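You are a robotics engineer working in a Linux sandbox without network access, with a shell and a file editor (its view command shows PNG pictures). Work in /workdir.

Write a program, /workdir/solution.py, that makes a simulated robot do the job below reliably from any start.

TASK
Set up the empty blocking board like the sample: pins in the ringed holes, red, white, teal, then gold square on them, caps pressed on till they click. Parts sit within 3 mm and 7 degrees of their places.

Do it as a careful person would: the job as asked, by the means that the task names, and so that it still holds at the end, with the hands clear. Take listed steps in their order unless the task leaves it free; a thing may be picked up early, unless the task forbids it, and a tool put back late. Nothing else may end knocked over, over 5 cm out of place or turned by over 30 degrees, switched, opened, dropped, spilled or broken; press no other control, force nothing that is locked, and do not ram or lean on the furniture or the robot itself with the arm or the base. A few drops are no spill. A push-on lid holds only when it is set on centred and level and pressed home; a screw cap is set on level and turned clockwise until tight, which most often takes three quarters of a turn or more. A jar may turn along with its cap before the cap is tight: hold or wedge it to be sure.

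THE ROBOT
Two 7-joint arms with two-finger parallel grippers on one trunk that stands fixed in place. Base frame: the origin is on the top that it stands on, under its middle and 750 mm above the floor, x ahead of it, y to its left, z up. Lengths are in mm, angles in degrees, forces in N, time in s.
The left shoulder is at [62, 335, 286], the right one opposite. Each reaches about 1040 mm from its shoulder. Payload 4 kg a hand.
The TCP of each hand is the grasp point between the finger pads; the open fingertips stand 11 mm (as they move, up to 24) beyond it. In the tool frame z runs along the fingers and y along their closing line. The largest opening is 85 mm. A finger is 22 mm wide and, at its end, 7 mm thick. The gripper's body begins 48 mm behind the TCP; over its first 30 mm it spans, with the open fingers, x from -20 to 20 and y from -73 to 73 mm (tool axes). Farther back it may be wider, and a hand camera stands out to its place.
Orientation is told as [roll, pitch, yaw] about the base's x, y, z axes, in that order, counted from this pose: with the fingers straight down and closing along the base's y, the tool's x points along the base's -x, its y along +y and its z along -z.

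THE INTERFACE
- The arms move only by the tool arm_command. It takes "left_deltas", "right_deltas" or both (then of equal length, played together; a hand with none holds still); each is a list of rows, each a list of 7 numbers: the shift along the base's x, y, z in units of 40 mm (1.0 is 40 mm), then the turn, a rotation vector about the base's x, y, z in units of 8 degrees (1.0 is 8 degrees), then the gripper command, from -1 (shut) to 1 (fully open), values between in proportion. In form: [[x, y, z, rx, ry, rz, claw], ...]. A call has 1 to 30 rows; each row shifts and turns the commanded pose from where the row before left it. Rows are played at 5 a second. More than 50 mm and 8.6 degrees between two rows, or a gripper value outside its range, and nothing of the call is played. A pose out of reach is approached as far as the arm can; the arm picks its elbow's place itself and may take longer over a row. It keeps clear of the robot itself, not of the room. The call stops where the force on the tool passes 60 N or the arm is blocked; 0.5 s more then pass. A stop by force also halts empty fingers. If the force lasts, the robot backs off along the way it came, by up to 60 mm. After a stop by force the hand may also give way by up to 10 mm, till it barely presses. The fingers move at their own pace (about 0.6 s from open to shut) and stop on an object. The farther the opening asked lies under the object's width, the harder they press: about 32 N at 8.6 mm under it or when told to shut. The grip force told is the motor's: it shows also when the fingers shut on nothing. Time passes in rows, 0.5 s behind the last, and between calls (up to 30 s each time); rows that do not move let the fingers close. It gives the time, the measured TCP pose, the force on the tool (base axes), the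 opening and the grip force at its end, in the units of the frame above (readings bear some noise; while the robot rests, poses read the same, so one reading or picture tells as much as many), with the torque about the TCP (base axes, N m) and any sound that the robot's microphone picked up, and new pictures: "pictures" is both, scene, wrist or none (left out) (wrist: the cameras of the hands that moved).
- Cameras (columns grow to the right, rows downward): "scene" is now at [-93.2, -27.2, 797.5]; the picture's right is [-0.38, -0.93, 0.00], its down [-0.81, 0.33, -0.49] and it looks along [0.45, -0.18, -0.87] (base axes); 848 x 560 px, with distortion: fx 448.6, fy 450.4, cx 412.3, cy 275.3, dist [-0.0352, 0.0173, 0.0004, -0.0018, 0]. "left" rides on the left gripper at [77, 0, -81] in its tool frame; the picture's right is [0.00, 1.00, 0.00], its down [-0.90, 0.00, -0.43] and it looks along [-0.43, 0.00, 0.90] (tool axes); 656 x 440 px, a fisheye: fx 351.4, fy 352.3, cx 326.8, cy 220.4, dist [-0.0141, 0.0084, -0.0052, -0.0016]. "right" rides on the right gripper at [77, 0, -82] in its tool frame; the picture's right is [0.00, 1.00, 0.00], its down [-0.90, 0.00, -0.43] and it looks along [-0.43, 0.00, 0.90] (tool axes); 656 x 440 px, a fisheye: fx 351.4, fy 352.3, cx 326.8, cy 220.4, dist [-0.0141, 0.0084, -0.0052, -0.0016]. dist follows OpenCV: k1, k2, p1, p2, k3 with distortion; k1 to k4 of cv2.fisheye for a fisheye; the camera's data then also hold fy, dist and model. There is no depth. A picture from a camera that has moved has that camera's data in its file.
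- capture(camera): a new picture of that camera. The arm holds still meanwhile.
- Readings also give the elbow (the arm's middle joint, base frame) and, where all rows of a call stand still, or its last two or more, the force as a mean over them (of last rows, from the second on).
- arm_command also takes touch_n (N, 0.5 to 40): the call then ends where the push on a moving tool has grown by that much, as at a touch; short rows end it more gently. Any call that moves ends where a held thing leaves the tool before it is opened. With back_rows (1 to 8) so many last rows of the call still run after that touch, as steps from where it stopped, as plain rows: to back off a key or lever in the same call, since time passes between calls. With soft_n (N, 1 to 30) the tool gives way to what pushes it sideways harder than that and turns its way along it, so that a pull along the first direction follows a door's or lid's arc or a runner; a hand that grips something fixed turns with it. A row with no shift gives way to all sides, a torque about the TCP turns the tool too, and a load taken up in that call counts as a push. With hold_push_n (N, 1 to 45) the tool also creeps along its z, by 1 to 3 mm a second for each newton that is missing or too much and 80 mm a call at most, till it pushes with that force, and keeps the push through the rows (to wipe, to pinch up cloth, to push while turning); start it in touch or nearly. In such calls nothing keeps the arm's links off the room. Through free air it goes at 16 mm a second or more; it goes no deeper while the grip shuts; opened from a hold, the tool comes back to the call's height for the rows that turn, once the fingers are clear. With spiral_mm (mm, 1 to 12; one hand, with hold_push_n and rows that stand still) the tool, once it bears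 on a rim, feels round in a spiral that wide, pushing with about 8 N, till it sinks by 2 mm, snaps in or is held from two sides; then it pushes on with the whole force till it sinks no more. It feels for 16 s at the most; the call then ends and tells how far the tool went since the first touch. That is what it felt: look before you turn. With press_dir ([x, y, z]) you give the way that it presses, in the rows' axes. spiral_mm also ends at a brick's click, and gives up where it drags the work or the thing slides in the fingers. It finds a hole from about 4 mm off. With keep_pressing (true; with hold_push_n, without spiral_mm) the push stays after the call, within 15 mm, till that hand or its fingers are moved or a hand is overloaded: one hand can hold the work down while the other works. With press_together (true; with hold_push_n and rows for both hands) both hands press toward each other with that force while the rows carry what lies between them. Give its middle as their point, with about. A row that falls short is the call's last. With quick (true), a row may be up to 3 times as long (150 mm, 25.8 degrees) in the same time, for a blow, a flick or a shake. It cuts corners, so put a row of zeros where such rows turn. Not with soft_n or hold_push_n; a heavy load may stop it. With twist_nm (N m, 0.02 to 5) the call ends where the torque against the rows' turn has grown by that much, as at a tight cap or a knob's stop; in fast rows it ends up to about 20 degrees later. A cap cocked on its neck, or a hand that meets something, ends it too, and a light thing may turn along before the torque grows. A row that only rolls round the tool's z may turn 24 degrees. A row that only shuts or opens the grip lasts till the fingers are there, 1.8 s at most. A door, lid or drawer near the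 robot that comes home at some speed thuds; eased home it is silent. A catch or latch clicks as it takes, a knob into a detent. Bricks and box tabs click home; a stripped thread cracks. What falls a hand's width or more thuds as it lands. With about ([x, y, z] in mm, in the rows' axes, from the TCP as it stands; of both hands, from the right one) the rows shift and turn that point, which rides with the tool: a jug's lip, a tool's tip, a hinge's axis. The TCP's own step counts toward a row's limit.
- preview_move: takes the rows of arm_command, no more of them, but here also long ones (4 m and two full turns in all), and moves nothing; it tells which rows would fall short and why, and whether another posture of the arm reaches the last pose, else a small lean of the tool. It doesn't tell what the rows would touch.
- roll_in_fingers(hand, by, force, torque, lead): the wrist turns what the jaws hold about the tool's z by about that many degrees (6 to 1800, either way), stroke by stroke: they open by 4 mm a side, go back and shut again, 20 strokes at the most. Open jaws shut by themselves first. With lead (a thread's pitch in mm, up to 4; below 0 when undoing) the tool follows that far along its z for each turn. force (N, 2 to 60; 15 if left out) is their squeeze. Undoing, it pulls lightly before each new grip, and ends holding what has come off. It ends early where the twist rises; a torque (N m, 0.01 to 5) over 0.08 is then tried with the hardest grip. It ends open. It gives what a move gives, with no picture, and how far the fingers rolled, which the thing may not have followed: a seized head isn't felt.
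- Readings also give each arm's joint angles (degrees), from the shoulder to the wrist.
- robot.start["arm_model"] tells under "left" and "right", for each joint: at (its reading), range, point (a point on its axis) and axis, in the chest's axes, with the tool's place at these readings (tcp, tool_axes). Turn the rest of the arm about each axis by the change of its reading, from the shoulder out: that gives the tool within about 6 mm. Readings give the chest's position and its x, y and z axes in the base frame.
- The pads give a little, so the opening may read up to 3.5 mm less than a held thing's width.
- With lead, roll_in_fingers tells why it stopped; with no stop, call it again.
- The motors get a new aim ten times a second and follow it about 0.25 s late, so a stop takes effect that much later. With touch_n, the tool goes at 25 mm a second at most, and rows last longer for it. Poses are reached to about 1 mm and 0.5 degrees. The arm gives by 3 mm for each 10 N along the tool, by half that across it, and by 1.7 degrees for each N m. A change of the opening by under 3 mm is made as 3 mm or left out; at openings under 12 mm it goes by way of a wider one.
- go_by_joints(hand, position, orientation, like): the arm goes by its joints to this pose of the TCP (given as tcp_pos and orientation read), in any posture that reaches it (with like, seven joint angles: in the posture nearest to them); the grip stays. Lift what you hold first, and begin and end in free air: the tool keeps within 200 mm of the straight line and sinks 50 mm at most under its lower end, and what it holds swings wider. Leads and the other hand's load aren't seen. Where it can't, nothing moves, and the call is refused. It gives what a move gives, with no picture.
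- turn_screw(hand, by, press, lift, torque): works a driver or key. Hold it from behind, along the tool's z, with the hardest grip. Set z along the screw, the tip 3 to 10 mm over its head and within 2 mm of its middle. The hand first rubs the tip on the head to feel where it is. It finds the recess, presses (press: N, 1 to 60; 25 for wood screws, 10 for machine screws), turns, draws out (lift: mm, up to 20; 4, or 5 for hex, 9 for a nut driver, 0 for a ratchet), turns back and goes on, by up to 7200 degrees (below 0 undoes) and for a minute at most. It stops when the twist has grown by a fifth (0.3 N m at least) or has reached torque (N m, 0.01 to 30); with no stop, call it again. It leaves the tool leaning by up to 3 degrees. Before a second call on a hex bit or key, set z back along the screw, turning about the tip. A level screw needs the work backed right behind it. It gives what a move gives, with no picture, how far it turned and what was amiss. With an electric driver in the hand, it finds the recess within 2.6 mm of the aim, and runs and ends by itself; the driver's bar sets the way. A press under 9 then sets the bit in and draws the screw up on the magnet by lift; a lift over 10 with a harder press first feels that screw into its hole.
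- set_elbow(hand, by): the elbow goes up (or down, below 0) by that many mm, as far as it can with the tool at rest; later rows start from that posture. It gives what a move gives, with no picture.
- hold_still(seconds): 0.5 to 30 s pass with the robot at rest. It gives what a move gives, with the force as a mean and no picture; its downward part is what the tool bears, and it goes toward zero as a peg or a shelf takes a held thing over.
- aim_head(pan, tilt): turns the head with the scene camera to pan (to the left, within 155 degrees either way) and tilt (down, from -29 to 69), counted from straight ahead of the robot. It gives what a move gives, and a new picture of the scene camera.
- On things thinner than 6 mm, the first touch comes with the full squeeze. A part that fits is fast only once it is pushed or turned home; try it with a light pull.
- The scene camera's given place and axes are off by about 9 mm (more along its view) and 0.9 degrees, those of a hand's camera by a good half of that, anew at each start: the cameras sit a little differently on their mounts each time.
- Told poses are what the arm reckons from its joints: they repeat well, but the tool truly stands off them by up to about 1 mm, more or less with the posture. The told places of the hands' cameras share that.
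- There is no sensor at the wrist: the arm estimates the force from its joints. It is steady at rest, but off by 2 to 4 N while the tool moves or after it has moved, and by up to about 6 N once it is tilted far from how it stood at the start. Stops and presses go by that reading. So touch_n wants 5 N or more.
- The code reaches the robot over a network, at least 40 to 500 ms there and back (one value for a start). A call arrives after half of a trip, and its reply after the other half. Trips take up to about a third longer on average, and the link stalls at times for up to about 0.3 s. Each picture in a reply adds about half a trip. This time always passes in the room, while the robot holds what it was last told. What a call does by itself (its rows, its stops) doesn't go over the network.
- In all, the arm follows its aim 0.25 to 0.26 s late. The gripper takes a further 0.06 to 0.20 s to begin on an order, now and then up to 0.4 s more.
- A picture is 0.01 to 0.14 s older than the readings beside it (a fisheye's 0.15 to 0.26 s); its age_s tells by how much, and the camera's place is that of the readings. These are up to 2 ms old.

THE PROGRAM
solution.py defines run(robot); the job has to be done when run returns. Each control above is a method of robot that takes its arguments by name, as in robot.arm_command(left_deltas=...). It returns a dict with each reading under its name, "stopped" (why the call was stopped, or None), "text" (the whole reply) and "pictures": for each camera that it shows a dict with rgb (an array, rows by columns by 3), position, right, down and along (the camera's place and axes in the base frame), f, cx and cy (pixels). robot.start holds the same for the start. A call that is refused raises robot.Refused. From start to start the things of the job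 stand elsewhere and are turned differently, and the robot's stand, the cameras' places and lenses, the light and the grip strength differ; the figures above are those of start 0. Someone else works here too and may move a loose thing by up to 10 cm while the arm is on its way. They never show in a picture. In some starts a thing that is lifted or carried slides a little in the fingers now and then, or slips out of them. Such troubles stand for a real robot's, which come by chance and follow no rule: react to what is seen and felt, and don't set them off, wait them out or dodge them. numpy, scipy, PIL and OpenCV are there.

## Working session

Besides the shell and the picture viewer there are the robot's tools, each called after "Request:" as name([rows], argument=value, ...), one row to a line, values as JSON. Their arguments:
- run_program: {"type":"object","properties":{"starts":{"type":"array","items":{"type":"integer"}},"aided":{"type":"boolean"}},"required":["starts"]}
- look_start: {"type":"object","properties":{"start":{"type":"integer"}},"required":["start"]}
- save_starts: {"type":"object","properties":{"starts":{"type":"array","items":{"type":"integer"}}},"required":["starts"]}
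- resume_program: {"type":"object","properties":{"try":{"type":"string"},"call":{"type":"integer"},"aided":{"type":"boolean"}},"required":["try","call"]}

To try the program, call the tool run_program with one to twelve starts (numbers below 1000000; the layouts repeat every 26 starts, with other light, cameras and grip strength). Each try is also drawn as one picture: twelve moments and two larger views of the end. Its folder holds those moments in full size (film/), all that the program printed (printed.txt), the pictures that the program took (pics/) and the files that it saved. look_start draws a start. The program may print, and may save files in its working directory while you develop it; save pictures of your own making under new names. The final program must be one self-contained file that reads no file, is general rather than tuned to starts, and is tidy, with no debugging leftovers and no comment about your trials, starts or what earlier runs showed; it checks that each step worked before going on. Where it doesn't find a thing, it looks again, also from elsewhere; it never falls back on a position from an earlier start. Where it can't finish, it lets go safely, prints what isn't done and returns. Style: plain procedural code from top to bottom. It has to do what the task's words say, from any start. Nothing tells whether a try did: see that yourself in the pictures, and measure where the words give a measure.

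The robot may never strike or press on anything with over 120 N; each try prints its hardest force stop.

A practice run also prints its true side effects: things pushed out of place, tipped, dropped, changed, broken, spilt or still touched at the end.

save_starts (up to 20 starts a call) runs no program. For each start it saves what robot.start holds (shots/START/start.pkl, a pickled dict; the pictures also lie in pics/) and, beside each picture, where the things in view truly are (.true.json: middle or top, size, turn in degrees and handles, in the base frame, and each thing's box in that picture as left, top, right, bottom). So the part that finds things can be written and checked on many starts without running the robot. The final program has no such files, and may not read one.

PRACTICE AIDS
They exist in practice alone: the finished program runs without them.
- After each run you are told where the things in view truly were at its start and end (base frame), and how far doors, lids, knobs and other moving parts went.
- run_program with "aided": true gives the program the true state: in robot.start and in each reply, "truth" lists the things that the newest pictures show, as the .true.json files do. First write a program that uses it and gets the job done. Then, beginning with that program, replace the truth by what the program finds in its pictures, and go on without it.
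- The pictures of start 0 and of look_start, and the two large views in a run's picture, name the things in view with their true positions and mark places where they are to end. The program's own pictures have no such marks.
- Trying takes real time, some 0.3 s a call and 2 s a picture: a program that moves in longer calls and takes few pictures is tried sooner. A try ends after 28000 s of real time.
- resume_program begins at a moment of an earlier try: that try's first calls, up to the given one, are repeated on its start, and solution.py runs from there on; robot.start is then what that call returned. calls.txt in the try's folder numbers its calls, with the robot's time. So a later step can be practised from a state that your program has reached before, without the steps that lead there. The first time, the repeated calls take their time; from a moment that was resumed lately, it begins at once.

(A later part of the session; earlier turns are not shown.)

Request:
run_program(starts=[701,702,703,704,705,706,707,708,709,710,711,712], aided=false)

```text
start 701: the program ran to its end; ended at 913 s after 477 calls; force stops 0; side effects: none; picture: runs/037_start701/film.png
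truly, at the start (base frame, mm): blocking board middle [372.0, -162.0, 11.0], turned 55.0 degrees; blocking pin middle [489.0, -116.0, 36.0], turned 31.0 degrees; blocking pin middle [527.0, -93.0, 36.0], turned 31.0 degrees; blocking pin middle [566.0, -69.0, 36.0], turned 31.0 degrees; blocking pin middle [604.0, -46.0, 36.0], turned 31.0 degrees; granny square middle [257.0, -366.0, 19.0], turned 42.0 degrees; granny square middle [384.0, -373.0, 19.0], turned 42.0 degrees; granny square middle [317.0, -433.0, 19.0], turned 42.0 degrees; granny square middle [323.0, -306.0, 19.0], turned 42.0 degrees; pin cap middle [471.0, -227.0, 7.0], turned 77.0 degrees; pin cap middle [250.0, -212.0, 7.0], turned -41.0 degrees; pin cap middle [430.0, -44.0, 7.0], turned -167.0 degrees; pin cap middle [586.0, 72.0, 7.0], turned -32.0 degrees; kitchen scale tare button middle [559.0, 197.0, 19.0], slid to -0.0 (shut 0.0, open 2.0); rubber stamp middle [382.0, 28.0, 39.0], turned 45.0 degrees; pin rack middle [546.0, -81.0, 10.0], turned 31.0 degrees
truly, at the end (base frame, mm): blocking board middle [372.0, -163.0, 11.0], turned 55.0 degrees; blocking pin middle [376.0, -189.0, 38.0], turned 31.0 degrees; blocking pin middle [398.0, -158.0, 38.0], turned 31.0 degrees; blocking pin middle [345.0, -168.0, 38.0], turned 31.0 degrees; blocking pin middle [367.0, -136.0, 38.0], turned 31.0 degrees; granny square middle [372.0, -163.0, 25.0], turned 145.0 degrees; granny square middle [372.0, -163.0, 31.0], turned -35.0 degrees; granny square middle [373.0, -163.0, 37.0], turned 145.0 degrees; granny square middle [372.0, -163.0, 43.0], turned 55.0 degrees; pin cap middle [376.0, -189.0, 69.0], turned 110.0 degrees; pin cap middle [345.0, -168.0, 69.0], turned 112.0 degrees;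 pin cap middle [398.0, -158.0, 69.0], turned 147.0 degrees; pin cap middle [367.0, -136.0, 70.0], turned 112.0 degrees; zero key middle [260.0, -72.0, 25.0], slid to -0.0 (shut 0.0, open 2.0); count key middle [232.0, -100.0, 25.0], slid to -0.0 (shut 0.0, open 2.0); row counter middle [233.0, -78.0, 12.0], turned 45.0 degrees
truly, parts that move: kitchen scale tare button slides from 0 (shut) to 2 (open) mm: -0 at the start, -0 to -0 on the way, -0 at the end; zero key slides from 0 (shut) to 2 (open) mm: -0 at the start, -0 to -0 on the way, -0 at the end; count key slides from 0 (shut) to 2 (open) mm: -0 at the start, -0 to -0 on the way, -0 at the end; press lever turns from 0 (shut) to 65 (open) degrees: -0 at the start, -0 to -0 on the way, -0 at the end
Done: the board is set up like the sample.

start 702: the program ran to its end; ended at 873 s after 481 calls; force stops 0; side effects: none; picture: runs/037_start702/film.png
truly, at the start (base frame, mm): blocking board middle [413.0, -201.0, 11.0], turned -132.0 degrees; blocking pin middle [465.0, -52.0, 36.0], turned 13.0 degrees; blocking pin middle [509.0, -42.0, 36.0], turned 13.0 degrees; blocking pin middle [553.0, -31.0, 36.0], turned 13.0 degrees; blocking pin middle [596.0, -21.0, 36.0], turned 13.0 degrees; granny square middle [245.0, -388.0, 19.0], turned 50.0 degrees; granny square middle [372.0, -377.0, 19.0], turned 50.0 degrees; granny square middle [314.0, -446.0, 19.0], turned 50.0 degrees; granny square middle [303.0, -319.0, 19.0], turned 50.0 degrees; pin cap middle [510.0, -177.0, 7.0], turned -140.0 degrees; pin cap middle [272.0, -143.0, 7.0], turned -117.0 degrees; pin cap middle [255.0, -189.0, 7.0], turned 52.0 degrees; pin cap middle [501.0, -289.0, 7.0], turned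 95.0 degrees; pin rack middle [531.0, -36.0, 10.0], turned 13.0 degrees; rubber stamp middle [382.0, 28.0, 39.0], turned 45.0 degrees; kitchen scale tare button middle [559.0, 197.0, 19.0], slid to -0.0 (shut 0.0, open 2.0)
truly, at the end (base frame, mm): blocking board middle [413.0, -202.0, 11.0], turned -132.0 degrees; blocking pin middle [414.0, -229.0, 38.0], turned 14.0 degrees; blocking pin middle [439.0, -200.0, 38.0], turned 14.0 degrees; blocking pin middle [386.0, -203.0, 38.0], turned 14.0 degrees; blocking pin middle [411.0, -175.0, 38.0], turned -13.0 degrees; granny square middle [412.0, -202.0, 25.0], turned 48.0 degrees; granny square middle [413.0, -202.0, 31.0], turned -42.0 degrees; granny square middle [413.0, -201.0, 37.0], turned 48.0 degrees; granny square middle [413.0, -202.0, 43.0], turned 48.0 degrees; pin cap middle [414.0, -229.0, 69.0], turned 137.0 degrees; pin cap middle [386.0, -203.0, 69.0], turned 148.0 degrees; pin cap middle [412.0, -175.0, 70.0], turned 137.0 degrees; pin cap middle [439.0, -200.0, 69.0], turned 105.0 degrees; zero key middle [260.0, -72.0, 25.0], slid to -0.0 (shut 0.0, open 2.0); count key middle [232.0, -100.0, 25.0], slid to -0.0 (shut 0.0, open 2.0); pin rack middle [531.0, -36.0, 10.0], turned 13.0 degrees
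truly, parts that move: kitchen scale tare button slides from 0 (shut) to 2 (open) mm: -0 at the start, -0 to -0 on the way, -0 at the end; press lever turns from 0 (shut) to 65 (open) degrees: -0 at the start, -0 to -0 on the way, -0 at the end; zero key slides from 0 (shut) to 2 (open) mm: -0 at the start, -0 to -0 on the way, -0 at the end; count key slides from 0 (shut) to 2 (open) mm: -0 at the start, -0 to -0 on the way, -0 at the end
Done: the board is set up like the sample.

start 703: the program ran to its end; ended at 786 s after 488 calls; force stops 0; side effects: none; picture: runs/037_start703/film.png
truly, at the start (base frame, mm): blocking board middle [401.0, -162.0, 11.0], turned 23.0 degrees; blocking pin middle [506.0, -68.0, 36.0], turned 31.0 degrees; blocking pin middle [545.0, -45.0, 36.0], turned 31.0 degrees; blocking pin middle [583.0, -22.0, 36.0], turned 31.0 degrees; blocking pin middle [622.0, 2.0, 36.0], turned 31.0 degrees; granny square middle [232.0, -386.0, 19.0], turned 60.0 degrees; granny square middle [355.0, -354.0, 19.0], turned 60.0 degrees; granny square middle [310.0, -432.0, 19.0], turned 60.0 degrees; granny square middle [278.0, -309.0, 19.0], turned 60.0 degrees; pin cap middle [447.0, -299.0, 7.0], turned 66.0 degrees; pin cap middle [436.0, -17.0, 7.0], turned -99.0 degrees; pin cap middle [672.0, 66.0, 7.0], turned -5.0 degrees; pin cap middle [702.0, -29.0, 7.0], turned -80.0 degrees; pin rack middle [564.0, -33.0, 10.0], turned 31.0 degrees; kitchen scale tare button middle [559.0, 197.0, 19.0], slid to -0.0 (shut 0.0, open 2.0); rubber stamp middle [382.0, 28.0, 39.0], turned 45.0 degrees
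truly, at the end (base frame, mm): blocking board middle [402.0, -163.0, 11.0], turned 23.0 degrees; blocking pin middle [426.0, -173.0, 38.0], turned 31.0 degrees; blocking pin middle [391.0, -187.0, 38.0], turned 31.0 degrees; blocking pin middle [412.0, -138.0, 38.0], turned 31.0 degrees; blocking pin middle [377.0, -152.0, 38.0], turned 31.0 degrees; granny square middle [401.0, -163.0, 25.0], turned 22.0 degrees; granny square middle [401.0, -163.0, 31.0], turned 111.0 degrees; granny square middle [402.0, -163.0, 37.0], turned 112.0 degrees; granny square middle [402.0, -162.0, 43.0], turned 22.0 degrees; pin cap middle [426.0, -173.0, 70.0], turned 144.0 degrees; pin cap middle [391.0, -187.0, 70.0], turned 162.0 degrees; pin cap middle [378.0, -152.0, 69.0], turned 109.0 degrees; pin cap middle [412.0, -138.0, 69.0], turned 109.0 degrees; zero key middle [260.0, -72.0, 25.0], slid to -0.0 (shut 0.0, open 2.0); count key middle [232.0, -100.0, 25.0], slid to -0.0 (shut 0.0, open 2.0); rubber stamp middle [382.0, 28.0, 39.0], turned 45.0 degrees
truly, parts that move: kitchen scale tare button slides from 0 (shut) to 2 (open) mm: -0 at the start, -0 to -0 on the way, -0 at the end; zero key slides from 0 (shut) to 2 (open) mm: -0 at the start, -0 to -0 on the way, -0 at the end; count key slides from 0 (shut) to 2 (open) mm: -0 at the start, -0 to -0 on the way, -0 at the end; press lever turns from 0 (shut) to 65 (open) degrees: -0 at the start, -0 to -0 on the way, -0 at the end
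Trying again: the cap no longer lies there.
Done: the board is set up like the sample.

start 704: the program ran to its end; ended at 770 s after 453 calls; force stops 0; side effects: none; picture: runs/037_start704/film.png
truly, at the start (base frame, mm): blocking board middle [466.0, -252.0, 11.0], turned 24.0 degrees; blocking pin middle [474.0, -60.0, 36.0], turned 30.0 degrees; blocking pin middle [513.0, -37.0, 36.0], turned 30.0 degrees; blocking pin middle [552.0, -15.0, 36.0], turned 30.0 degrees; blocking pin middle [591.0, 8.0, 36.0], turned 30.0 degrees; granny square middle [236.0, -362.0, 19.0], turned 63.0 degrees; granny square middle [357.0, -322.0, 19.0], turned 63.0 degrees; granny square middle [317.0, -403.0, 19.0], turned 63.0 degrees; granny square middle [277.0, -282.0, 19.0], turned 63.0 degrees; pin cap middle [392.0, -170.0, 7.0], turned 105.0 degrees; pin cap middle [332.0, -114.0, 7.0], turned 150.0 degrees; pin cap middle [587.0, -78.0, 7.0], turned -94.0 degrees; pin cap middle [610.0, -128.0, 7.0], turned -118.0 degrees; pin rack middle [532.0, -26.0, 10.0], turned 30.0 degrees; rubber stamp middle [382.0, 28.0, 39.0], turned 45.0 degrees; drying stand middle [297.0, -342.0, 8.0], turned 63.0 degrees
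truly, at the end (base frame, mm): blocking board middle [466.0, -252.0, 11.0], turned 24.0 degrees; blocking pin middle [491.0, -262.0, 38.0], turned 30.0 degrees; blocking pin middle [457.0, -277.0, 38.0], turned 30.0 degrees; blocking pin middle [476.0, -227.0, 38.0], turned 31.0 degrees; blocking pin middle [441.0, -243.0, 38.0], turned 30.0 degrees; granny square middle [467.0, -253.0, 25.0], turned 24.0 degrees; granny square middle [467.0, -252.0, 31.0], turned 24.0 degrees; granny square middle [467.0, -252.0, 37.0], turned 23.0 degrees; granny square middle [467.0, -252.0, 43.0], turned 114.0 degrees; pin cap middle [457.0, -278.0, 70.0], turned 127.0 degrees; pin cap middle [491.0, -262.0, 69.0], turned 97.0 degrees; pin cap middle [476.0, -227.0, 69.0], turned 98.0 degrees; pin cap middle [441.0, -243.0, 69.0], turned 93.0 degrees; drying stand middle [297.0, -342.0, 8.0], turned 63.0 degrees; pin rack middle [532.0, -26.0, 10.0], turned 30.0 degrees; zero key middle [260.0, -72.0, 25.0], slid to -0.0 (shut 0.0, open 2.0)
truly, parts that move: press lever turns from 0 (shut) to 65 (open) degrees: -0 at the start, -0 to -0 on the way, -0 at the end; zero key slides from 0 (shut) to 2 (open) mm: -0 at the start, -0 to -0 on the way, -0 at the end; kitchen scale tare button slides from 0 (shut) to 2 (open) mm: -0 at the start, -0 to -0 on the way, -0 at the end; count key slides from 0 (shut) to 2 (open) mm: -0 at the start, -0 to -0 on the way, -0 at the end
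Done: the board is set up like the sample.

start 705: the program ran to its end; ended at 805 s after 523 calls; force stops 0; side effects: none; picture: runs/037_start705/film.png
truly, at the start (base frame, mm): blocking board middle [385.0, -194.0, 11.0], turned -42.0 degrees; blocking pin middle [541.0, -97.0, 36.0], turned 61.0 degrees; blocking pin middle [563.0, -58.0, 36.0], turned 61.0 degrees; blocking pin middle [585.0, -19.0, 36.0], turned 61.0 degrees; blocking pin middle [607.0, 20.0, 36.0], turned 61.0 degrees; granny square middle [192.0, -369.0, 19.0], turned 59.0 degrees; granny square middle [315.0, -337.0, 19.0], turned 59.0 degrees; granny square middle [269.0, -415.0, 19.0], turned 59.0 degrees; granny square middle [238.0, -291.0, 19.0], turned 59.0 degrees; pin cap middle [414.0, 80.0, 7.0], turned -179.0 degrees; pin cap middle [709.0, 74.0, 7.0], turned 86.0 degrees; pin cap middle [284.0, -32.0, 7.0], turned 40.0 degrees; pin cap middle [418.0, -93.0, 7.0], turned -55.0 degrees; pin rack middle [574.0, -39.0, 10.0], turned 61.0 degrees; rubber stamp middle [382.0, 28.0, 39.0], turned 45.0 degrees; kitchen scale tare button middle [559.0, 197.0, 19.0], slid to -0.0 (shut 0.0, open 2.0)
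truly, at the end (base frame, mm): blocking board middle [386.0, -194.0, 11.0], turned -42.0 degrees; blocking pin middle [413.0, -193.0, 38.0], turned 88.0 degrees; blocking pin middle [388.0, -221.0, 38.0], turned 60.0 degrees; blocking pin middle [385.0, -167.0, 38.0], turned 60.0 degrees; blocking pin middle [360.0, -195.0, 38.0], turned 60.0 degrees; granny square middle [387.0, -194.0, 25.0], turned 47.0 degrees; granny square middle [387.0, -194.0, 31.0], turned 138.0 degrees; granny square middle [388.0, -194.0, 37.0], turned 138.0 degrees; granny square middle [388.0, -194.0, 43.0], turned 138.0 degrees; pin cap middle [360.0, -195.0, 69.0], turned 146.0 degrees; pin cap middle [385.0, -167.0, 70.0], turned 138.0 degrees; pin cap middle [413.0, -193.0, 69.0], turned 140.0 degrees; pin cap middle [388.0, -221.0, 69.0], turned 95.0 degrees; zero key middle [260.0, -72.0, 25.0], slid to -0.0 (shut 0.0, open 2.0); count key middle [232.0, -100.0, 25.0], slid to -0.0 (shut 0.0, open 2.0); row counter middle [233.0, -78.0, 12.0], turned 45.0 degrees
truly, parts that move: kitchen scale tare button slides from 0 (shut) to 2 (open) mm: -0 at the start, -0 to -0 on the way, -0 at the end; press lever turns from 0 (shut) to 65 (open) degrees: -0 at the start, -0 to -0 on the way, -0 at the end; zero key slides from 0 (shut) to 2 (open) mm: -0 at the start, -0 to -0 on the way, -0 at the end; count key slides from 0 (shut) to 2 (open) mm: -0 at the start, -0 to -0 on the way, -0 at the end
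Trying again: the fingers did not get round the cap.
Done: the board is set up like the sample.

start 706: the program ran to its end; ended at 773 s after 474 calls; force stops 0; side effects: none; picture: runs/037_start706/film.png
truly, at the start (base frame, mm): blocking board middle [424.0, -184.0, 11.0], turned 90.0 degrees; blocking pin middle [538.0, -115.0, 36.0], turned 30.0 degrees; blocking pin middle [577.0, -93.0, 36.0], turned 30.0 degrees; blocking pin middle [616.0, -70.0, 36.0], turned 30.0 degrees; blocking pin middle [655.0, -47.0, 36.0], turned 30.0 degrees; granny square middle [193.0, -358.0, 19.0], turned 61.0 degrees; granny square middle [315.0, -323.0, 19.0], turned 61.0 degrees; granny square middle [271.0, -401.0, 19.0], turned 61.0 degrees; granny square middle [236.0, -279.0, 19.0], turned 61.0 degrees; pin cap middle [423.0, -37.0, 7.0], turned -92.0 degrees; pin cap middle [348.0, -61.0, 7.0], turned -72.0 degrees; pin cap middle [451.0, -304.0, 7.0], turned 133.0 degrees; pin cap middle [537.0, -254.0, 7.0], turned -92.0 degrees; rubber stamp middle [382.0, 28.0, 39.0], turned 45.0 degrees; kitchen scale tare button middle [559.0, 197.0, 19.0], slid to -0.0 (shut 0.0, open 2.0); pin rack middle [597.0, -81.0, 10.0], turned 30.0 degrees
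truly, at the end (base frame, mm): blocking board middle [425.0, -184.0, 11.0], turned 90.0 degrees; blocking pin middle [443.0, -203.0, 38.0], turned 30.0 degrees; blocking pin middle [405.0, -203.0, 38.0], turned 30.0 degrees; blocking pin middle [444.0, -165.0, 38.0], turned 1.0 degrees; blocking pin middle [405.0, -165.0, 38.0], turned 30.0 degrees; granny square middle [425.0, -185.0, 25.0], turned 0.0 degrees; granny square middle [425.0, -185.0, 31.0], turned 0.0 degrees; granny square middle [425.0, -184.0, 37.0], turned 89.0 degrees; granny square middle [425.0, -184.0, 43.0], turned -1.0 degrees; pin cap middle [405.0, -165.0, 69.0], turned -166.0 degrees; pin cap middle [444.0, -165.0, 69.0], turned 102.0 degrees; pin cap middle [444.0, -203.0, 70.0], turned 125.0 degrees; pin cap middle [406.0, -203.0, 70.0], turned 83.0 degrees; zero key middle [260.0, -72.0, 25.0], slid to -0.0 (shut 0.0, open 2.0); count key middle [232.0, -100.0, 25.0], slid to -0.0 (shut 0.0, open 2.0); rubber stamp middle [382.0, 28.0, 39.0], turned 45.0 degrees
truly, parts that move: kitchen scale tare button slides from 0 (shut) to 2 (open) mm: -0 at the start, -0 to -0 on the way, -0 at the end; press lever turns from 0 (shut) to 65 (open) degrees: -0 at the start, -0 to -0 on the way, -0 at the end; zero key slides from 0 (shut) to 2 (open) mm: -0 at the start, -0 to -0 on the way, -0 at the end; count key slides from 0 (shut) to 2 (open) mm: -0 at the start, -0 to -0 on the way, -0 at the end
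Trying again: the cap is not in the hand.
Trying again: the fingers did not get round the cap.
Done: the board is set up like the sample.

start 707: the program ran to its end; ended at 838 s after 507 calls; force stops 0; side effects: none; picture: runs/037_start707/film.png
truly, at the start (base frame, mm): blocking board middle [365.0, -173.0, 11.0], turned -84.0 degrees; blocking pin middle [494.0, -103.0, 36.0], turned 22.0 degrees; blocking pin middle [535.0, -86.0, 36.0], turned 22.0 degrees; blocking pin middle [577.0, -69.0, 36.0], turned 22.0 degrees; blocking pin middle [618.0, -52.0, 36.0], turned 22.0 degrees; granny square middle [175.0, -372.0, 19.0], turned 56.0 degrees; granny square middle [299.0, -346.0, 19.0], turned 56.0 degrees; granny square middle [250.0, -421.0, 19.0], turned 56.0 degrees; granny square middle [224.0, -297.0, 19.0], turned 56.0 degrees; pin cap middle [733.0, 20.0, 7.0], turned -78.0 degrees; pin cap middle [634.0, 33.0, 7.0], turned 9.0 degrees; pin cap middle [524.0, 86.0, 7.0], turned 10.0 degrees; pin cap middle [674.0, 1.0, 7.0], turned 139.0 degrees; kitchen scale tare button middle [559.0, 197.0, 19.0], slid to -0.0 (shut 0.0, open 2.0); rubber stamp middle [382.0, 28.0, 39.0], turned 45.0 degrees; pin rack middle [556.0, -77.0, 10.0], turned 22.0 degrees
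truly, at the end (base frame, mm): blocking board middle [366.0, -174.0, 11.0], turned -84.0 degrees; blocking pin middle [386.0, -191.0, 38.0], turned 22.0 degrees; blocking pin middle [348.0, -195.0, 38.0], turned -4.0 degrees; blocking pin middle [382.0, -154.0, 38.0], turned 11.0 degrees; blocking pin middle [345.0, -157.0, 38.0], turned 47.0 degrees; granny square middle [366.0, -175.0, 25.0], turned 6.0 degrees; granny square middle [366.0, -174.0, 31.0], turned 6.0 degrees; granny square middle [366.0, -174.0, 37.0], turned 6.0 degrees; granny square middle [366.0, -174.0, 43.0], turned 5.0 degrees; pin cap middle [382.0, -154.0, 69.0], turned 110.0 degrees; pin cap middle [386.0, -191.0, 69.0], turned 108.0 degrees; pin cap middle [345.0, -157.0, 69.0], turned 147.0 degrees; pin cap middle [348.0, -195.0, 69.0], turned 113.0 degrees; zero key middle [260.0, -72.0, 25.0], slid to -0.0 (shut 0.0, open 2.0); count key middle [232.0, -100.0, 25.0], slid to -0.0 (shut 0.0, open 2.0); row counter middle [233.0, -78.0, 12.0], turned 45.0 degrees
truly, parts that move: kitchen scale tare button slides from 0 (shut) to 2 (open) mm: -0 at the start, -0 to -0 on the way, -0 at the end; press lever turns from 0 (shut) to 65 (open) degrees: -0 at the start, -0 to -0 on the way, -0 at the end; zero key slides from 0 (shut) to 2 (open) mm: -0 at the start, -0 to -0 on the way, -0 at the end; count key slides from 0 (shut) to 2 (open) mm: -0 at the start, -0 to -0 on the way, -0 at the end
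Trying again: the pin is not in the hand.
Done: the board is set up like the sample.

start 708: the program ran to its end; ended at 766 s after 470 calls; force stops 0; side effects: none; picture: runs/037_start708/film.png
truly, at the start (base frame, mm): blocking board middle [435.0, -237.0, 11.0], turned -78.0 degrees; blocking pin middle [488.0, -18.0, 36.0], turned 33.0 degrees; blocking pin middle [526.0, 6.0, 36.0], turned 33.0 degrees; blocking pin middle [564.0, 31.0, 36.0], turned 33.0 degrees; blocking pin middle [602.0, 55.0, 36.0], turned 33.0 degrees; granny square middle [219.0, -392.0, 19.0], turned 81.0 degrees; granny square middle [322.0, -317.0, 19.0], turned 81.0 degrees; granny square middle [307.0, -406.0, 19.0], turned 81.0 degrees; granny square middle [233.0, -303.0, 19.0], turned 81.0 degrees; pin cap middle [314.0, -53.0, 7.0], turned -49.0 degrees; pin cap middle [331.0, -161.0, 7.0], turned -117.0 degrees; pin cap middle [354.0, -29.0, 7.0], turned 131.0 degrees; pin cap middle [626.0, -4.0, 7.0], turned -13.0 degrees; pin rack middle [545.0, 18.0, 10.0], turned 33.0 degrees; rubber stamp middle [382.0, 28.0, 39.0], turned 45.0 degrees; kitchen scale tare button middle [559.0, 197.0, 19.0], slid to -0.0 (shut 0.0, open 2.0)
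truly, at the end (base frame, mm): blocking board middle [435.0, -237.0, 11.0], turned -78.0 degrees; blocking pin middle [458.0, -252.0, 38.0], turned 32.0 degrees; blocking pin middle [420.0, -259.0, 38.0], turned 33.0 degrees; blocking pin middle [450.0, -215.0, 38.0], turned 33.0 degrees; blocking pin middle [413.0, -222.0, 38.0], turned 32.0 degrees; granny square middle [436.0, -236.0, 25.0], turned 12.0 degrees; granny square middle [436.0, -236.0, 31.0], turned 102.0 degrees; granny square middle [436.0, -237.0, 37.0], turned 102.0 degrees; granny square middle [436.0, -237.0, 43.0], turned 11.0 degrees; pin cap middle [420.0, -259.0, 69.0], turned 143.0 degrees; pin cap middle [458.0, -252.0, 69.0], turned 105.0 degrees; pin cap middle [450.0, -215.0, 69.0], turned 93.0 degrees; pin cap middle [413.0, -222.0, 69.0], turned 131.0 degrees; drying stand middle [270.0, -354.0, 8.0], turned 81.0 degrees; zero key middle [260.0, -72.0, 25.0], slid to -0.0 (shut 0.0, open 2.0); count key middle [232.0, -100.0, 25.0], slid to -0.0 (shut 0.0, open 2.0)
truly, parts that move: kitchen scale tare button slides from 0 (shut) to 2 (open) mm: -0 at the start, -0 to -0 on the way, -0 at the end; press lever turns from 0 (shut) to 65 (open) degrees: -0 at the start, -0 to -0 on the way, -0 at the end; zero key slides from 0 (shut) to 2 (open) mm: -0 at the start, -0 to -0 on the way, -0 at the end; count key slides from 0 (shut) to 2 (open) mm: -0 at the start, -0 to -0 on the way, -0 at the end
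Done: the board is set up like the sample.

start 709: the program ran to its end; ended at 764 s after 489 calls; force stops 0; side effects: none; picture: runs/037_start709/film.png
truly, at the start (base frame, mm): blocking board middle [395.0, -221.0, 11.0], turned -17.0 degrees; blocking pin middle [469.0, -50.0, 36.0], turned 49.0 degrees; blocking pin middle [498.0, -16.0, 36.0], turned 49.0 degrees; blocking pin middle [528.0, 18.0, 36.0], turned 49.0 degrees; blocking pin middle [558.0, 51.0, 36.0], turned 49.0 degrees; granny square middle [208.0, -401.0, 19.0], turned 60.0 degrees; granny square middle [331.0, -368.0, 19.0], turned 60.0 degrees; granny square middle [286.0, -446.0, 19.0], turned 60.0 degrees; granny square middle [253.0, -323.0, 19.0], turned 60.0 degrees; pin cap middle [479.0, -151.0, 7.0], turned 82.0 degrees; pin cap middle [615.0, -161.0, 7.0], turned 171.0 degrees; pin cap middle [657.0, -84.0, 7.0], turned -119.0 degrees; pin cap middle [529.0, -86.0, 7.0], turned -62.0 degrees; pin rack middle [513.0, 1.0, 10.0], turned 49.0 degrees; rubber stamp middle [382.0, 28.0, 39.0], turned 45.0 degrees; drying stand middle [270.0, -384.0, 8.0], turned 60.0 degrees
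truly, at the end (base frame, mm): blocking board middle [395.0, -221.0, 11.0], turned -17.0 degrees; blocking pin middle [407.0, -245.0, 38.0], turned 48.0 degrees; blocking pin middle [419.0, -209.0, 38.0], turned 48.0 degrees; blocking pin middle [371.0, -234.0, 38.0], turned 49.0 degrees; blocking pin middle [382.0, -198.0, 38.0], turned 48.0 degrees; granny square middle [396.0, -221.0, 25.0], turned -17.0 degrees; granny square middle [395.0, -221.0, 31.0], turned -17.0 degrees; granny square middle [395.0, -221.0, 37.0], turned 73.0 degrees; granny square middle [396.0, -221.0, 43.0], turned -17.0 degrees; pin cap middle [371.0, -234.0, 69.0], turned -169.0 degrees; pin cap middle [419.0, -208.0, 70.0], turned 137.0 degrees; pin cap middle [382.0, -198.0, 69.0], turned 137.0 degrees; pin cap middle [407.0, -245.0, 69.0], turned 86.0 degrees; zero key middle [260.0, -72.0, 25.0], slid to -0.0 (shut 0.0, open 2.0); count key middle [232.0, -100.0, 25.0], slid to -0.0 (shut 0.0, open 2.0); row counter middle [233.0, -78.0, 12.0], turned 45.0 degrees
truly, parts that move: zero key slides from 0 (shut) to 2 (open) mm: -0 at the start, -0 to -0 on the way, -0 at the end; count key slides from 0 (shut) to 2 (open) mm: -0 at the start, -0 to -0 on the way, -0 at the end; kitchen scale tare button slides from 0 (shut) to 2 (open) mm: -0 at the start, -0 to -0 on the way, -0 at the end; press lever turns from 0 (shut) to 65 (open) degrees: -0 at the start, -0 to -0 on the way, -0 at the end
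Trying again: the cap no longer lies there.
Done: the board is set up like the sample.

start 710: the program ran to its end; ended at 710 s after 464 calls; force stops 0; side effects: none; picture: runs/037_start710/film.png
truly, at the start (base frame, mm): blocking board middle [356.0, -164.0, 11.0], turned 48.0 degrees; blocking pin middle [452.0, -92.0, 36.0], turned 39.0 degrees; blocking pin middle [487.0, -64.0, 36.0], turned 39.0 degrees; blocking pin middle [522.0, -36.0, 36.0], turned 39.0 degrees; blocking pin middle [557.0, -8.0, 36.0], turned 39.0 degrees; granny square middle [192.0, -323.0, 19.0], turned 23.0 degrees; granny square middle [310.0, -372.0, 19.0], turned 23.0 degrees; granny square middle [227.0, -406.0, 19.0], turned 23.0 degrees; granny square middle [275.0, -289.0, 19.0], turned 23.0 degrees; pin cap middle [418.0, -348.0, 7.0], turned -80.0 degrees; pin cap middle [626.0, -169.0, 7.0], turned -130.0 degrees; pin cap middle [630.0, -1.0, 7.0], turned -54.0 degrees; pin cap middle [471.0, -256.0, 7.0], turned 46.0 degrees; pin rack middle [504.0, -50.0, 10.0], turned 39.0 degrees; rubber stamp middle [382.0, 28.0, 39.0], turned 45.0 degrees; kitchen scale tare button middle [559.0, 197.0, 19.0], slid to -0.0 (shut 0.0, open 2.0)
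truly, at the end (base frame, mm): blocking board middle [356.0, -164.0, 11.0], turned 48.0 degrees; blocking pin middle [357.0, -191.0, 38.0], turned 39.0 degrees; blocking pin middle [329.0, -166.0, 38.0], turned 38.0 degrees; blocking pin middle [354.0, -138.0, 38.0], turned 38.0 degrees; granny square middle [356.0, -164.0, 25.0], turned 139.0 degrees; granny square middle [355.0, -164.0, 31.0], turned 47.0 degrees; granny square middle [356.0, -164.0, 37.0], turned 46.0 degrees; granny square middle [356.0, -164.0, 43.0], turned 46.0 degrees; pin cap middle [382.0, -163.0, 69.0], turned 147.0 degrees; pin cap middle [329.0, -166.0, 69.0], turned 113.0 degrees; pin cap middle [354.0, -138.0, 69.0], turned 112.0 degrees; pin cap middle [357.0, -191.0, 69.0], turned 80.0 degrees; zero key middle [260.0, -72.0, 25.0], slid to -0.0 (shut 0.0, open 2.0); count key middle [232.0, -100.0, 25.0], slid to -0.0 (shut 0.0, open 2.0); row counter middle [233.0, -78.0, 12.0], turned 45.0 degrees; rubber stamp middle [382.0, 28.0, 39.0], turned 45.0 degrees
truly, parts that move: kitchen scale tare button slides from 0 (shut) to 2 (open) mm: -0 at the start, -0 to -0 on the way, -0 at the end; zero key slides from 0 (shut) to 2 (open) mm: -0 at the start, -0 to -0 on the way, -0 at the end; count key slides from 0 (shut) to 2 (open) mm: -0 at the start, -0 to -0 on the way, -0 at the end; press lever turns from 0 (shut) to 65 (open) degrees: -0 at the start, -0 to -0 on the way, -0 at the end
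Done: the board is set up like the sample.

start 711: the program ran to its end; ended at 641 s after 444 calls; force stops 0; side effects: none; picture: runs/037_start711/film.png
truly, at the start (base frame, mm): blocking board middle [356.0, -158.0, 11.0], turned 96.0 degrees; blocking pin middle [506.0, -59.0, 36.0], turned 49.0 degrees; blocking pin middle [536.0, -25.0, 36.0], turned 49.0 degrees; blocking pin middle [566.0, 9.0, 36.0], turned 49.0 degrees; blocking pin middle [596.0, 43.0, 36.0], turned 49.0 degrees; granny square middle [187.0, -344.0, 19.0], turned 66.0 degrees; granny square middle [306.0, -299.0, 19.0], turned 66.0 degrees; granny square middle [269.0, -381.0, 19.0], turned 66.0 degrees; granny square middle [224.0, -262.0, 19.0], turned 66.0 degrees; pin cap middle [602.0, -160.0, 7.0], turned 3.0 degrees; pin cap middle [655.0, 103.0, 7.0], turned 122.0 degrees; pin cap middle [462.0, 60.0, 7.0], turned -82.0 degrees; pin cap middle [438.0, -236.0, 7.0], turned -34.0 degrees; pin rack middle [551.0, -8.0, 10.0], turned 49.0 degrees; rubber stamp middle [382.0, 28.0, 39.0], turned 45.0 degrees; kitchen scale tare button middle [559.0, 197.0, 19.0], slid to -0.0 (shut 0.0, open 2.0)
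truly, at the end (base frame, mm): blocking board middle [357.0, -158.0, 11.0], turned 96.0 degrees; blocking pin middle [378.0, -175.0, 38.0], turned 49.0 degrees; blocking pin middle [341.0, -179.0, 38.0], turned 48.0 degrees; blocking pin middle [374.0, -137.0, 38.0], turned 48.0 degrees; blocking pin middle [336.0, -141.0, 38.0], turned 48.0 degrees; granny square middle [358.0, -158.0, 25.0], turned 7.0 degrees; granny square middle [358.0, -158.0, 31.0], turned 7.0 degrees; granny square middle [358.0, -158.0, 37.0], turned 7.0 degrees; granny square middle [358.0, -158.0, 43.0], turned 7.0 degrees; pin cap middle [340.0, -179.0, 70.0], turned 148.0 degrees; pin cap middle [336.0, -141.0, 70.0], turned 147.0 degrees; pin cap middle [374.0, -137.0, 70.0], turned 107.0 degrees; pin cap middle [378.0, -175.0, 69.0], turned 113.0 degrees; zero key middle [260.0, -72.0, 25.0], slid to -0.0 (shut 0.0, open 2.0); count key middle [232.0, -100.0, 25.0], slid to -0.0 (shut 0.0, open 2.0); row counter middle [233.0, -78.0, 12.0], turned 45.0 degrees
truly, parts that move: kitchen scale tare button slides from 0 (shut) to 2 (open) mm: -0 at the start, -0 to -0 on the way, -0 at the end; press lever turns from 0 (shut) to 65 (open) degrees: -0 at the start, -0 to -0 on the way, -0 at the end; zero key slides from 0 (shut) to 2 (open) mm: -0 at the start, -0 to -0 on the way, -0 at the end; count key slides from 0 (shut) to 2 (open) mm: -0 at the start, -0 to -0 on the way, -0 at the end
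Done: the board is set up like the sample.

start 712: the program ran to its end; ended at 774 s after 532 calls; force stops 0; side effects: none; picture: runs/037_start712/film.png
truly, at the start (base frame, mm): blocking board middle [406.0, -210.0, 11.0], turned 136.0 degrees; blocking pin middle [477.0, -78.0, 36.0], turned 53.0 degrees; blocking pin middle [504.0, -42.0, 36.0], turned 53.0 degrees; blocking pin middle [531.0, -6.0, 36.0], turned 53.0 degrees; blocking pin middle [558.0, 30.0, 36.0], turned 53.0 degrees; granny square middle [219.0, -365.0, 19.0], turned 65.0 degrees; granny square middle [339.0, -321.0, 19.0], turned 65.0 degrees; granny square middle [301.0, -403.0, 19.0], turned 65.0 degrees; granny square middle [257.0, -283.0, 19.0], turned 65.0 degrees; pin cap middle [482.0, 46.0, 7.0], turned 58.0 degrees; pin cap middle [634.0, -25.0, 7.0], turned 60.0 degrees; pin cap middle [468.0, -148.0, 7.0], turned -81.0 degrees; pin cap middle [671.0, 62.0, 7.0], turned -14.0 degrees; rubber stamp middle [382.0, 28.0, 39.0], turned 45.0 degrees; zero key middle [260.0, -72.0, 25.0], slid to -0.0 (shut 0.0, open 2.0); index card middle [290.0, 120.0, 0.0], turned 135.0 degrees
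truly, at the end (base frame, mm): blocking board middle [406.0, -210.0, 11.0], turned 136.0 degrees; blocking pin middle [433.0, -210.0, 38.0], turned 53.0 degrees; blocking pin middle [407.0, -237.0, 38.0], turned 66.0 degrees; blocking pin middle [407.0, -183.0, 38.0], turned 53.0 degrees; blocking pin middle [380.0, -210.0, 38.0], turned -162.0 degrees; granny square middle [406.0, -209.0, 25.0], turned 46.0 degrees; granny square middle [406.0, -210.0, 31.0], turned 136.0 degrees; granny square middle [407.0, -210.0, 37.0], turned 135.0 degrees; granny square middle [407.0, -210.0, 43.0], turned 135.0 degrees; pin cap middle [433.0, -210.0, 69.0], turned 76.0 degrees; pin cap middle [380.0, -210.0, 69.0], turned 103.0 degrees; pin cap middle [407.0, -237.0, 69.0], turned 102.0 degrees; pin cap middle [407.0, -183.0, 69.0], turned 103.0 degrees; zero key middle [260.0, -72.0, 25.0], slid to -0.0 (shut 0.0, open 2.0); count key middle [232.0, -100.0, 25.0], slid to -0.0 (shut 0.0, open 2.0); drying stand middle [279.0, -343.0, 8.0], turned 65.0 degrees
truly, parts that move: zero key slides from 0 (shut) to 2 (open) mm: -0 at the start, -0 to -0 on the way, -0 at the end; press ram slides from 0 (shut) to 24 (open) mm: -0 at the start, -0 to -0 on the way, -0 at the end; count key slides from 0 (shut) to 2 (open) mm: -0 at the start, -0 to -0 on the way, -0 at the end; kitchen scale tare button slides from 0 (shut) to 2 (open) mm: -0 at the start, -0 to -0 on the way, -0 at the end; press lever turns from 0 (shut) to 65 (open) degrees: -0 at the start, -0 to -0 on the way, -0 at the end
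Trying again: the pin is not in the hand.
Done: the board is set up like the sample.
```

View /workdir/runs/037_start707/film.png

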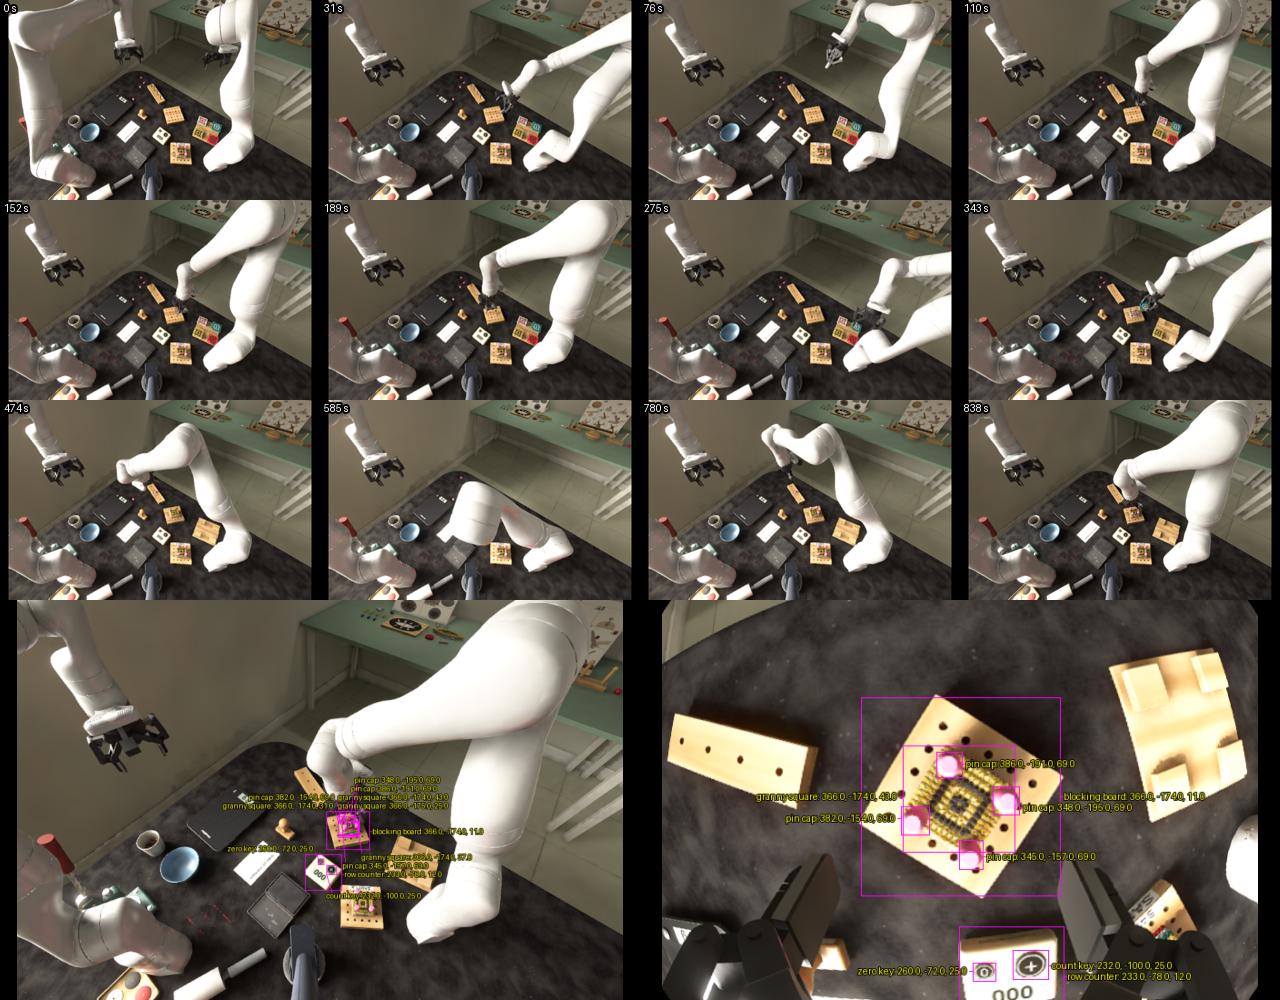

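```bash
cd /workdir; ls runs/037_start707 runs/037_start707/film; head -5 runs/037_start707/calls.txt | cut -c1-250; cat src/p_pins.py; cat src/s_run.py
```

```text
runs/037_start707:
calls.txt
film
film.png
pics
printed.txt
solution.py

runs/037_start707/film:
00_0s.png
01_31s.png
02_76s.png
03_110s.png
04_152s.png
05_189s.png
06_275s.png
07_343s.png
08_474s.png
09_585s.png
10_780s.png
11_838s.png
1 2.8 s arm_command
2 10.2 s go_by_joints
3 10.7 s preview_move
4 10.9 s preview_move
5 13.8 s arm_command


# ------------------------------------------------------------ setting pins

PIN_OPEN, PIN_HANG = 21.0, 66.0    # the opening round a lying pin; how far the foot of an upright one lies under the TCP
BOARD_EDGES = np.array([(along * 55, aside * 28.5)[::way] for along in (-1, 1) for aside in (-1, 1) for way in (-1, 1)])


def slant_attitude():
    """The attitude over the board in which a thing hangs upright that was taken slantwise as it lay."""
    return stance(azimuth(S['board']) + 100, 45)


def take_standing_pin(foot, yaw):
    """Take an upright pin by its top; False if there is none."""
    set_opening(30)
    pose = foot + PIN_HANG * UP, stance(yaw)
    travel(*raised(pose, 28))
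    close_in(pose, 'pin')
    grip(0)
    if S['width'] < 2:
        rise()
        return False
    take('pin', 0, foot, UP, stance(S['rack'][3] % 180 + 90))
    S['upright'] = True
    move(pose[0] + 24 * UP, pace=8)
    return True


def take_from_rack():
    set_opening(30)
    find_rack()
    foot = np.r_[placed(S['rack'], SLOTS[4 - len(S['open'])])[:2], PIN_IN_RACK]
    return take_standing_pin(foot, S['rack'][3] % 180 + 90)


def note_table():
    """Keep pictures of the way from the rack to the board: a pin that gets lost is found by what has changed."""
    find_rack()
    set_opening(0)
    S.update(middle=np.r_[(S['board'][:2] + S['rack'][:2]) / 2, 0.0], before=[])
    for yaw in azimuth(S['middle']) + np.array([90, 150, 210, 270]):
        pose = easy_view(S['middle'] + 90 * heading(yaw), yaw, 33.0, 275.0)
        travel(*pose)
        S['before'].append((pose, look()))


def find_loose_pin():
    """The middle and the upward axis of a pin that is neither in the rack nor set."""
    done = [k for k in range(4) if k not in S['open']]
    feet = np.vstack([placed(S['board'], CORNERS)[done], placed(S['rack'], SLOTS[:len(done) + 1])])
    known = feet[:, None] + [0 * UP, (PIN_TOP - BOARD_TOP) * UP]
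    set_opening(0)
    for pose, old in S['before']:
        travel(*pose)
        S['views'].append(with_changes(look(), old, known))
    pin = new_rod(S['views'][-len(S['before']):], S['middle'])
    if pin is None:
        raise Missed('the pin was not found')
    return pin


def pin_pose(middle, attitude, depth):
    return holding_at(middle, attitude, hold_point(attitude, 2 * PIN_R, PIN_OPEN, depth))


def take_lying_pin(middle, axis):
    """Take a lying or leaning pin crosswise, with the fingertips just off what it lies on."""
    plans = []
    for yaw in bearing(axis) + np.array([0, 180]):
        for pitch in range(-45, 46, 5):
            lean = abs(axis @ tool_axes(stance(yaw, pitch))[:, 2])
            for along in (0, 6, 12, 18, 23) if lean < 0.6 else ():
                pose = pin_pose(middle + along * axis * np.sign(axis @ heading(yaw)), stance(yaw, pitch), PIN_R)
                plans.append((15 * lean + along / 8, [pose, raised(pose, 60)]))
    pose, _ = roomiest(plans)
    set_opening(PIN_OPEN)
    travel(*raised(pose, 25))
    if feel(pose[0] - 5 * UP, 6, 3):
        if S['at'][2] > pose[0][2] + 4:
            S['failed'].append(pose)
            raise Missed('the fingers did not get round the pin')
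        forget_aim()
        move(S['at'] + UP, rest=1)
    take('pin', 0, middle, axis)
    S['upright'] = False
    move(S['aim'][0] + 20 * UP, pace=7)


def take_loose_pin():
    middle, axis = find_loose_pin()
    if axis[2] < 0.85:
        return take_lying_pin(middle, axis)
    # The pads set a leaning pin upright as they shut in the way of its lean.
    foot = middle + 0.3 * PIN_LENGTH * axis - 0.8 * PIN_LENGTH * UP
    yaws = bearing(axis) + np.arange(90, 450, 30 if axis[2] > 0.995 else 180)
    (_, attitude), = roomiest([(0.0, [(foot + PIN_HANG * UP, stance(yaw))]) for yaw in yaws])
    if not take_standing_pin(foot, attitude[2]):
        raise Missed('the pin was not found')


def measure_held_pin():
    """Look at the end of the pin that is held crosswise, against the rack, and note its middle and the way to its tip."""
    way = S['axis'] * np.sign(S['axis'][0])
    start = S['point'] + way * (13 - S['point'][0]) / way[0]
    camera = (look()['eye'] - S['at']) @ S['axes']
    seen = []
    for spot in ((-45, 11), (-45, -11), (0, 11), (0, -11), (45, 11), (45, -11)):
        plans = []
        for yaw in S['rack'][3] + np.array([0, 180]):
            attitude = stance(yaw, 20)
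            eye, end = np.array([camera, start + 20 * way]) @ tool_axes(attitude).T
            reach = (clear_height() + eye[2] - RACK_TOP) / (eye[2] - end[2])
            plans.append((0.0, [(placed(S['rack'], spot) - eye + reach * (eye - end), attitude)]))
        travel(*best_plan(plans)[0])
        end = pin_end(look(), S['at'] + S['axes'] @ start, S['axes'] @ way, S['axes'][:, 1])
        seen += [] if end is None else [end]
        if len(seen) == 3:
            break
    if not seen:
        raise Missed('the end of the pin does not show')
    length, bluntness = np.median(seen, axis=0)
    S.update(point=start + (length - PIN_LENGTH / 2) * way, axis=way if bluntness < 0.61 else -way)


def stand_pin_up():
    """Get the pin that is held crosswise to hang tip up: it is laid with its tip over the rack's edge and taken there."""
    find_rack()
    measure_held_pin()
    pitch, plans = np.degrees(np.arctan(S['axis'][2] / S['axis'][0])), []
    emptied = (-76, -45, 0, 45)[:5 - len(S['open'])]
    for spot, way in [((-90, 0), 180)] + [((x, 25 * side), 90 * side) for x in emptied for side in (-1, 1)]:
        edge, way = placed(S['rack'], spot, PIN_R), S['rack'][3] + way
        lay = holding_at(edge - 12 * heading(way), stance(way + 180 * (S['axis'][0] > 0), pitch), S['point'])
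        plans.append((0.0, [pin_pose(edge + 9 * heading(way), stance(way + 180, -45), 7.5), lay]))
    pick, lay = roomiest(plans)
    travel(*raised(lay, 20))
    feel(lay[0] - 8 * UP, 6, 2.5)
    if S['at'][2] > lay[0][2] + 12:
        raise Missed('the pin did not get down to the rack')
    middle, out = np.r_[(S['at'] + S['axes'] @ S['point'])[:2], RACK_TOP + PIN_R], -heading(pick[1][2])
    release(14)
    move(S['aim'][0] + 25 * UP, pace=9)
    set_opening(PIN_OPEN)
    travel(*raised(pick, 22))
    close_in(pick, 'pin')
    take('pin', 0, middle - PIN_LENGTH / 2 * out, out, slant_attitude())
    S['upright'] = True
    move(pick[0] + 20 * UP, pace=7)


def touch_board(attitude, corner):
    """Find by touch, on the flat of the board beside a corner's hole, how far the held pin hangs down.

    A pin that has slid far is taken anew while it stands there."""
    place, _ = holding_at(placed(S['board'], 1.5 * CORNERS[corner]), attitude, S['point'])
    path([(place + (PIN_TOP + 16 - BOARD_TOP) * UP, attitude), (place + 24 * UP, attitude)], rest=1)
    if not feel(place - 22 * UP, 6, 4):
        raise Missed('the pin did not touch the board')
    S['point'] = S['point'] + (place[2] - S['at'][2]) * UP @ S['axes']
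    slid = S['point'][2] - PIN_HANG
    if not attitude[1] and slid > 7:
        grip(14)
        move(S['aim'][0] - slid * UP, pace=6, rest=1)
        S['point'][2] -= slid
        grip(0)
        raise Missed('the pin had slid in the fingers')
    move(S['aim'][0] + 13 * UP, pace=13)


def pin_stands(corner):
    """Whether the shut fingertips meet the top of a pin that is down in a corner's hole."""
    set_opening(0)
    top = pin_tops()[corner] + tip_reach(0) * UP
    travel(top + 22 * UP, stance(S['aim'][1][2]), rest=2)
    met = feel(top - 6 * UP, 6, 4)
    print('top', met, S['at'][2] - top[2])
    met = met and abs(S['at'][2] - top[2]) < 4
    rise()
    return met


def pin_view(attitude):
    """The pose from which the camera sees the board past a held pin, with plain wood behind the pin's foot.

    A pin that is seen from above has to mirror the dark table, so it hangs over the board's edge."""
    back = heading(attitude[2])
    if attitude[1]:
        edge = max(placed(S['board'], BOARD_EDGES), key=lambda spot: spot @ back)
        return holding_at(edge - 4 * back + 100 * UP, attitude, S['point'])
    return holding_at(np.r_[(S['board'][:3] + 58 * back)[:2], PIN_TOP + 16], attitude, S['point'])


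def sight_pin(attitude):
    """Look past the held pin at the board; where its foot shows, note how it has swung in the fingers."""
    cam = view_board(lambda: pin_view(attitude))
    locate = foot_from_above if attitude[1] else foot_from_the_side
    foot = locate(cam, S['at'] + S['axes'] @ S['point'], -heading(attitude[2]))
    print('in hand', S['point'], None if foot is None else (foot - S['at']) @ S['axes'] - S['point'])
    if foot is not None:
        S['point'] = (foot - S['at']) @ S['axes']


def set_pin():
    if not still_held() and not take_from_rack():
        take_loose_pin()
    if not S['upright']:
        stand_pin_up()
    attitude = S['over']
    sight_pin(attitude)
    corner = min(S['open'], key=lambda k: pin_tops()[k] @ heading(attitude[2]))
    touch_board(attitude, corner)
    # Each touch may swing the pin in the fingers, so it is sighted anew before each try.
    for offset in np.vstack([np.zeros((2, 2)), 1.1 * circle(4)]):
        sight_pin(attitude)
        mouth = placed(S['board'], CORNERS[corner] + offset)
        move(*holding_at(np.r_[mouth[:2], PIN_TOP + 16], attitude, S['point']))
        if thread(mouth, attitude, 8):
            break
    else:
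        raise Missed('the pin did not go into its hole')
    met = feel(S['aim'][0] - 14 * UP, 6, 2.5)
    left = (S['at'] + S['axes'] @ S['point'])[2] - PIN_FOOT
    print('depth', left)
    if not met or not -4 < left < 7:
        raise Missed('the pin did not go to the bottom of its hole')
    release(20)
    rise()
    if (attitude[1] or abs(left) > 2) and not pin_stands(corner):
        raise Missed('the pin does not stand in its hole')
    S['open'].remove(corner)


# ----------------------------------------------------------------- the job

def park_other_arm(robot):
    place, attitude = np.array(robot.start['left_tcp_pos'], float), np.array(robot.start['left_orientation'], float)
    swerve = -bearing(place - SHOULDER * [1, -1, 1])
    end = PARKED, attitude + [0, 0, swerve]
    heard(robot.arm_command(left_deltas=rows_between((place, attitude), end, 1.0, 40.0, 8.0)))
    forget_aim()


def get_clear(miss):
    """Lift the hand over everything, whatever state it is in, and unwind an arm that is stuck."""
    stuck = isinstance(miss, Stuck)
    for attempt in range(4):
        try:
            if attempt < 3:
                rise(SAG * stuck)
            if stuck:
                swing(*HOME)
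            return
        except Missed:
            stuck = True
            forget_aim()


def put_back():
    """Set what the hand holds down where it was taken, and lift the hand clear."""
    try:
        if still_held():
            place, attitude = S['origin']
            travel(place + 25 * UP, attitude)
            feel(place, 6, 3)
            release(S['width'] + 12)
            S['lost'] = S['at']
        rise()
    except Missed as miss:
        get_clear(miss)


def persist(step, *details):
    """Do a step, and again after each miss, until one kind of miss keeps coming."""
    misses = []
    while True:
        try:
            return step(*details)
        except Missed as miss:
            misses.append(str(miss))
            if misses.count(misses[-1]) > (2 if 'not found' in misses[-1] else 5) or len(misses) > 14:
                raise
            print(f'Trying again: {miss}.')
            get_clear(miss)
            S['misses'] += 1
            if S['misses'] >= 3:
                put_back()


def inspect():
    """Check in a last picture that there is a cap on every pin."""
    cam = overlook_board()
    if not all(pink_at(cam, top) for top in pin_tops()):
        raise Missed('a cap does not show on its pin')


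def begin(robot):
    S.update({'robot': robot, 'fix': np.zeros(6), 'tones': None, 'claw': 1.0, 'attitude': np.zeros(3), 'sounds': '',
              'held': None, 'lost': None, 'misses': 0, 'failed': [], 'views': [], 'overviews': [],
              'board': None, 'rack': None, 'sample': None, 'squares': {}, 'taken': [], 'caps': [],
              'open': [0, 1, 2, 3], 'bare': [0, 1, 2, 3], 'to press': []})
    scene = robot.start['pictures']['scene']
    note_sample(mounted(toned(scene, tone_curves(mounted(scene, S['fix']))), S['fix']))
    park_other_arm(robot)


def run(robot):
    begin(robot)
    steps = [('finding the board', calibrate), ('finding the rack', note_table)]
    steps += [(f'pin {number}', set_pin) for number in (1, 2, 3, 4)]
    steps += [(f'the {colour} square', lay_square, level) for level, colour in enumerate(COLOURS)]
    steps += [(f'cap {number}', cap_pin) for number in (1, 2, 3, 4)]
    steps += [('the last check', inspect)]
    try:
        swing(*HOME)
        while steps:
            persist(*steps[0][1:])
            steps.pop(0)
        print('Done: the board is set up like the sample.')
    except Missed as miss:
        print(f"Not done: {', '.join(step[0] for step in steps)} ({miss}).")
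        get_clear(miss)
        put_back()
```

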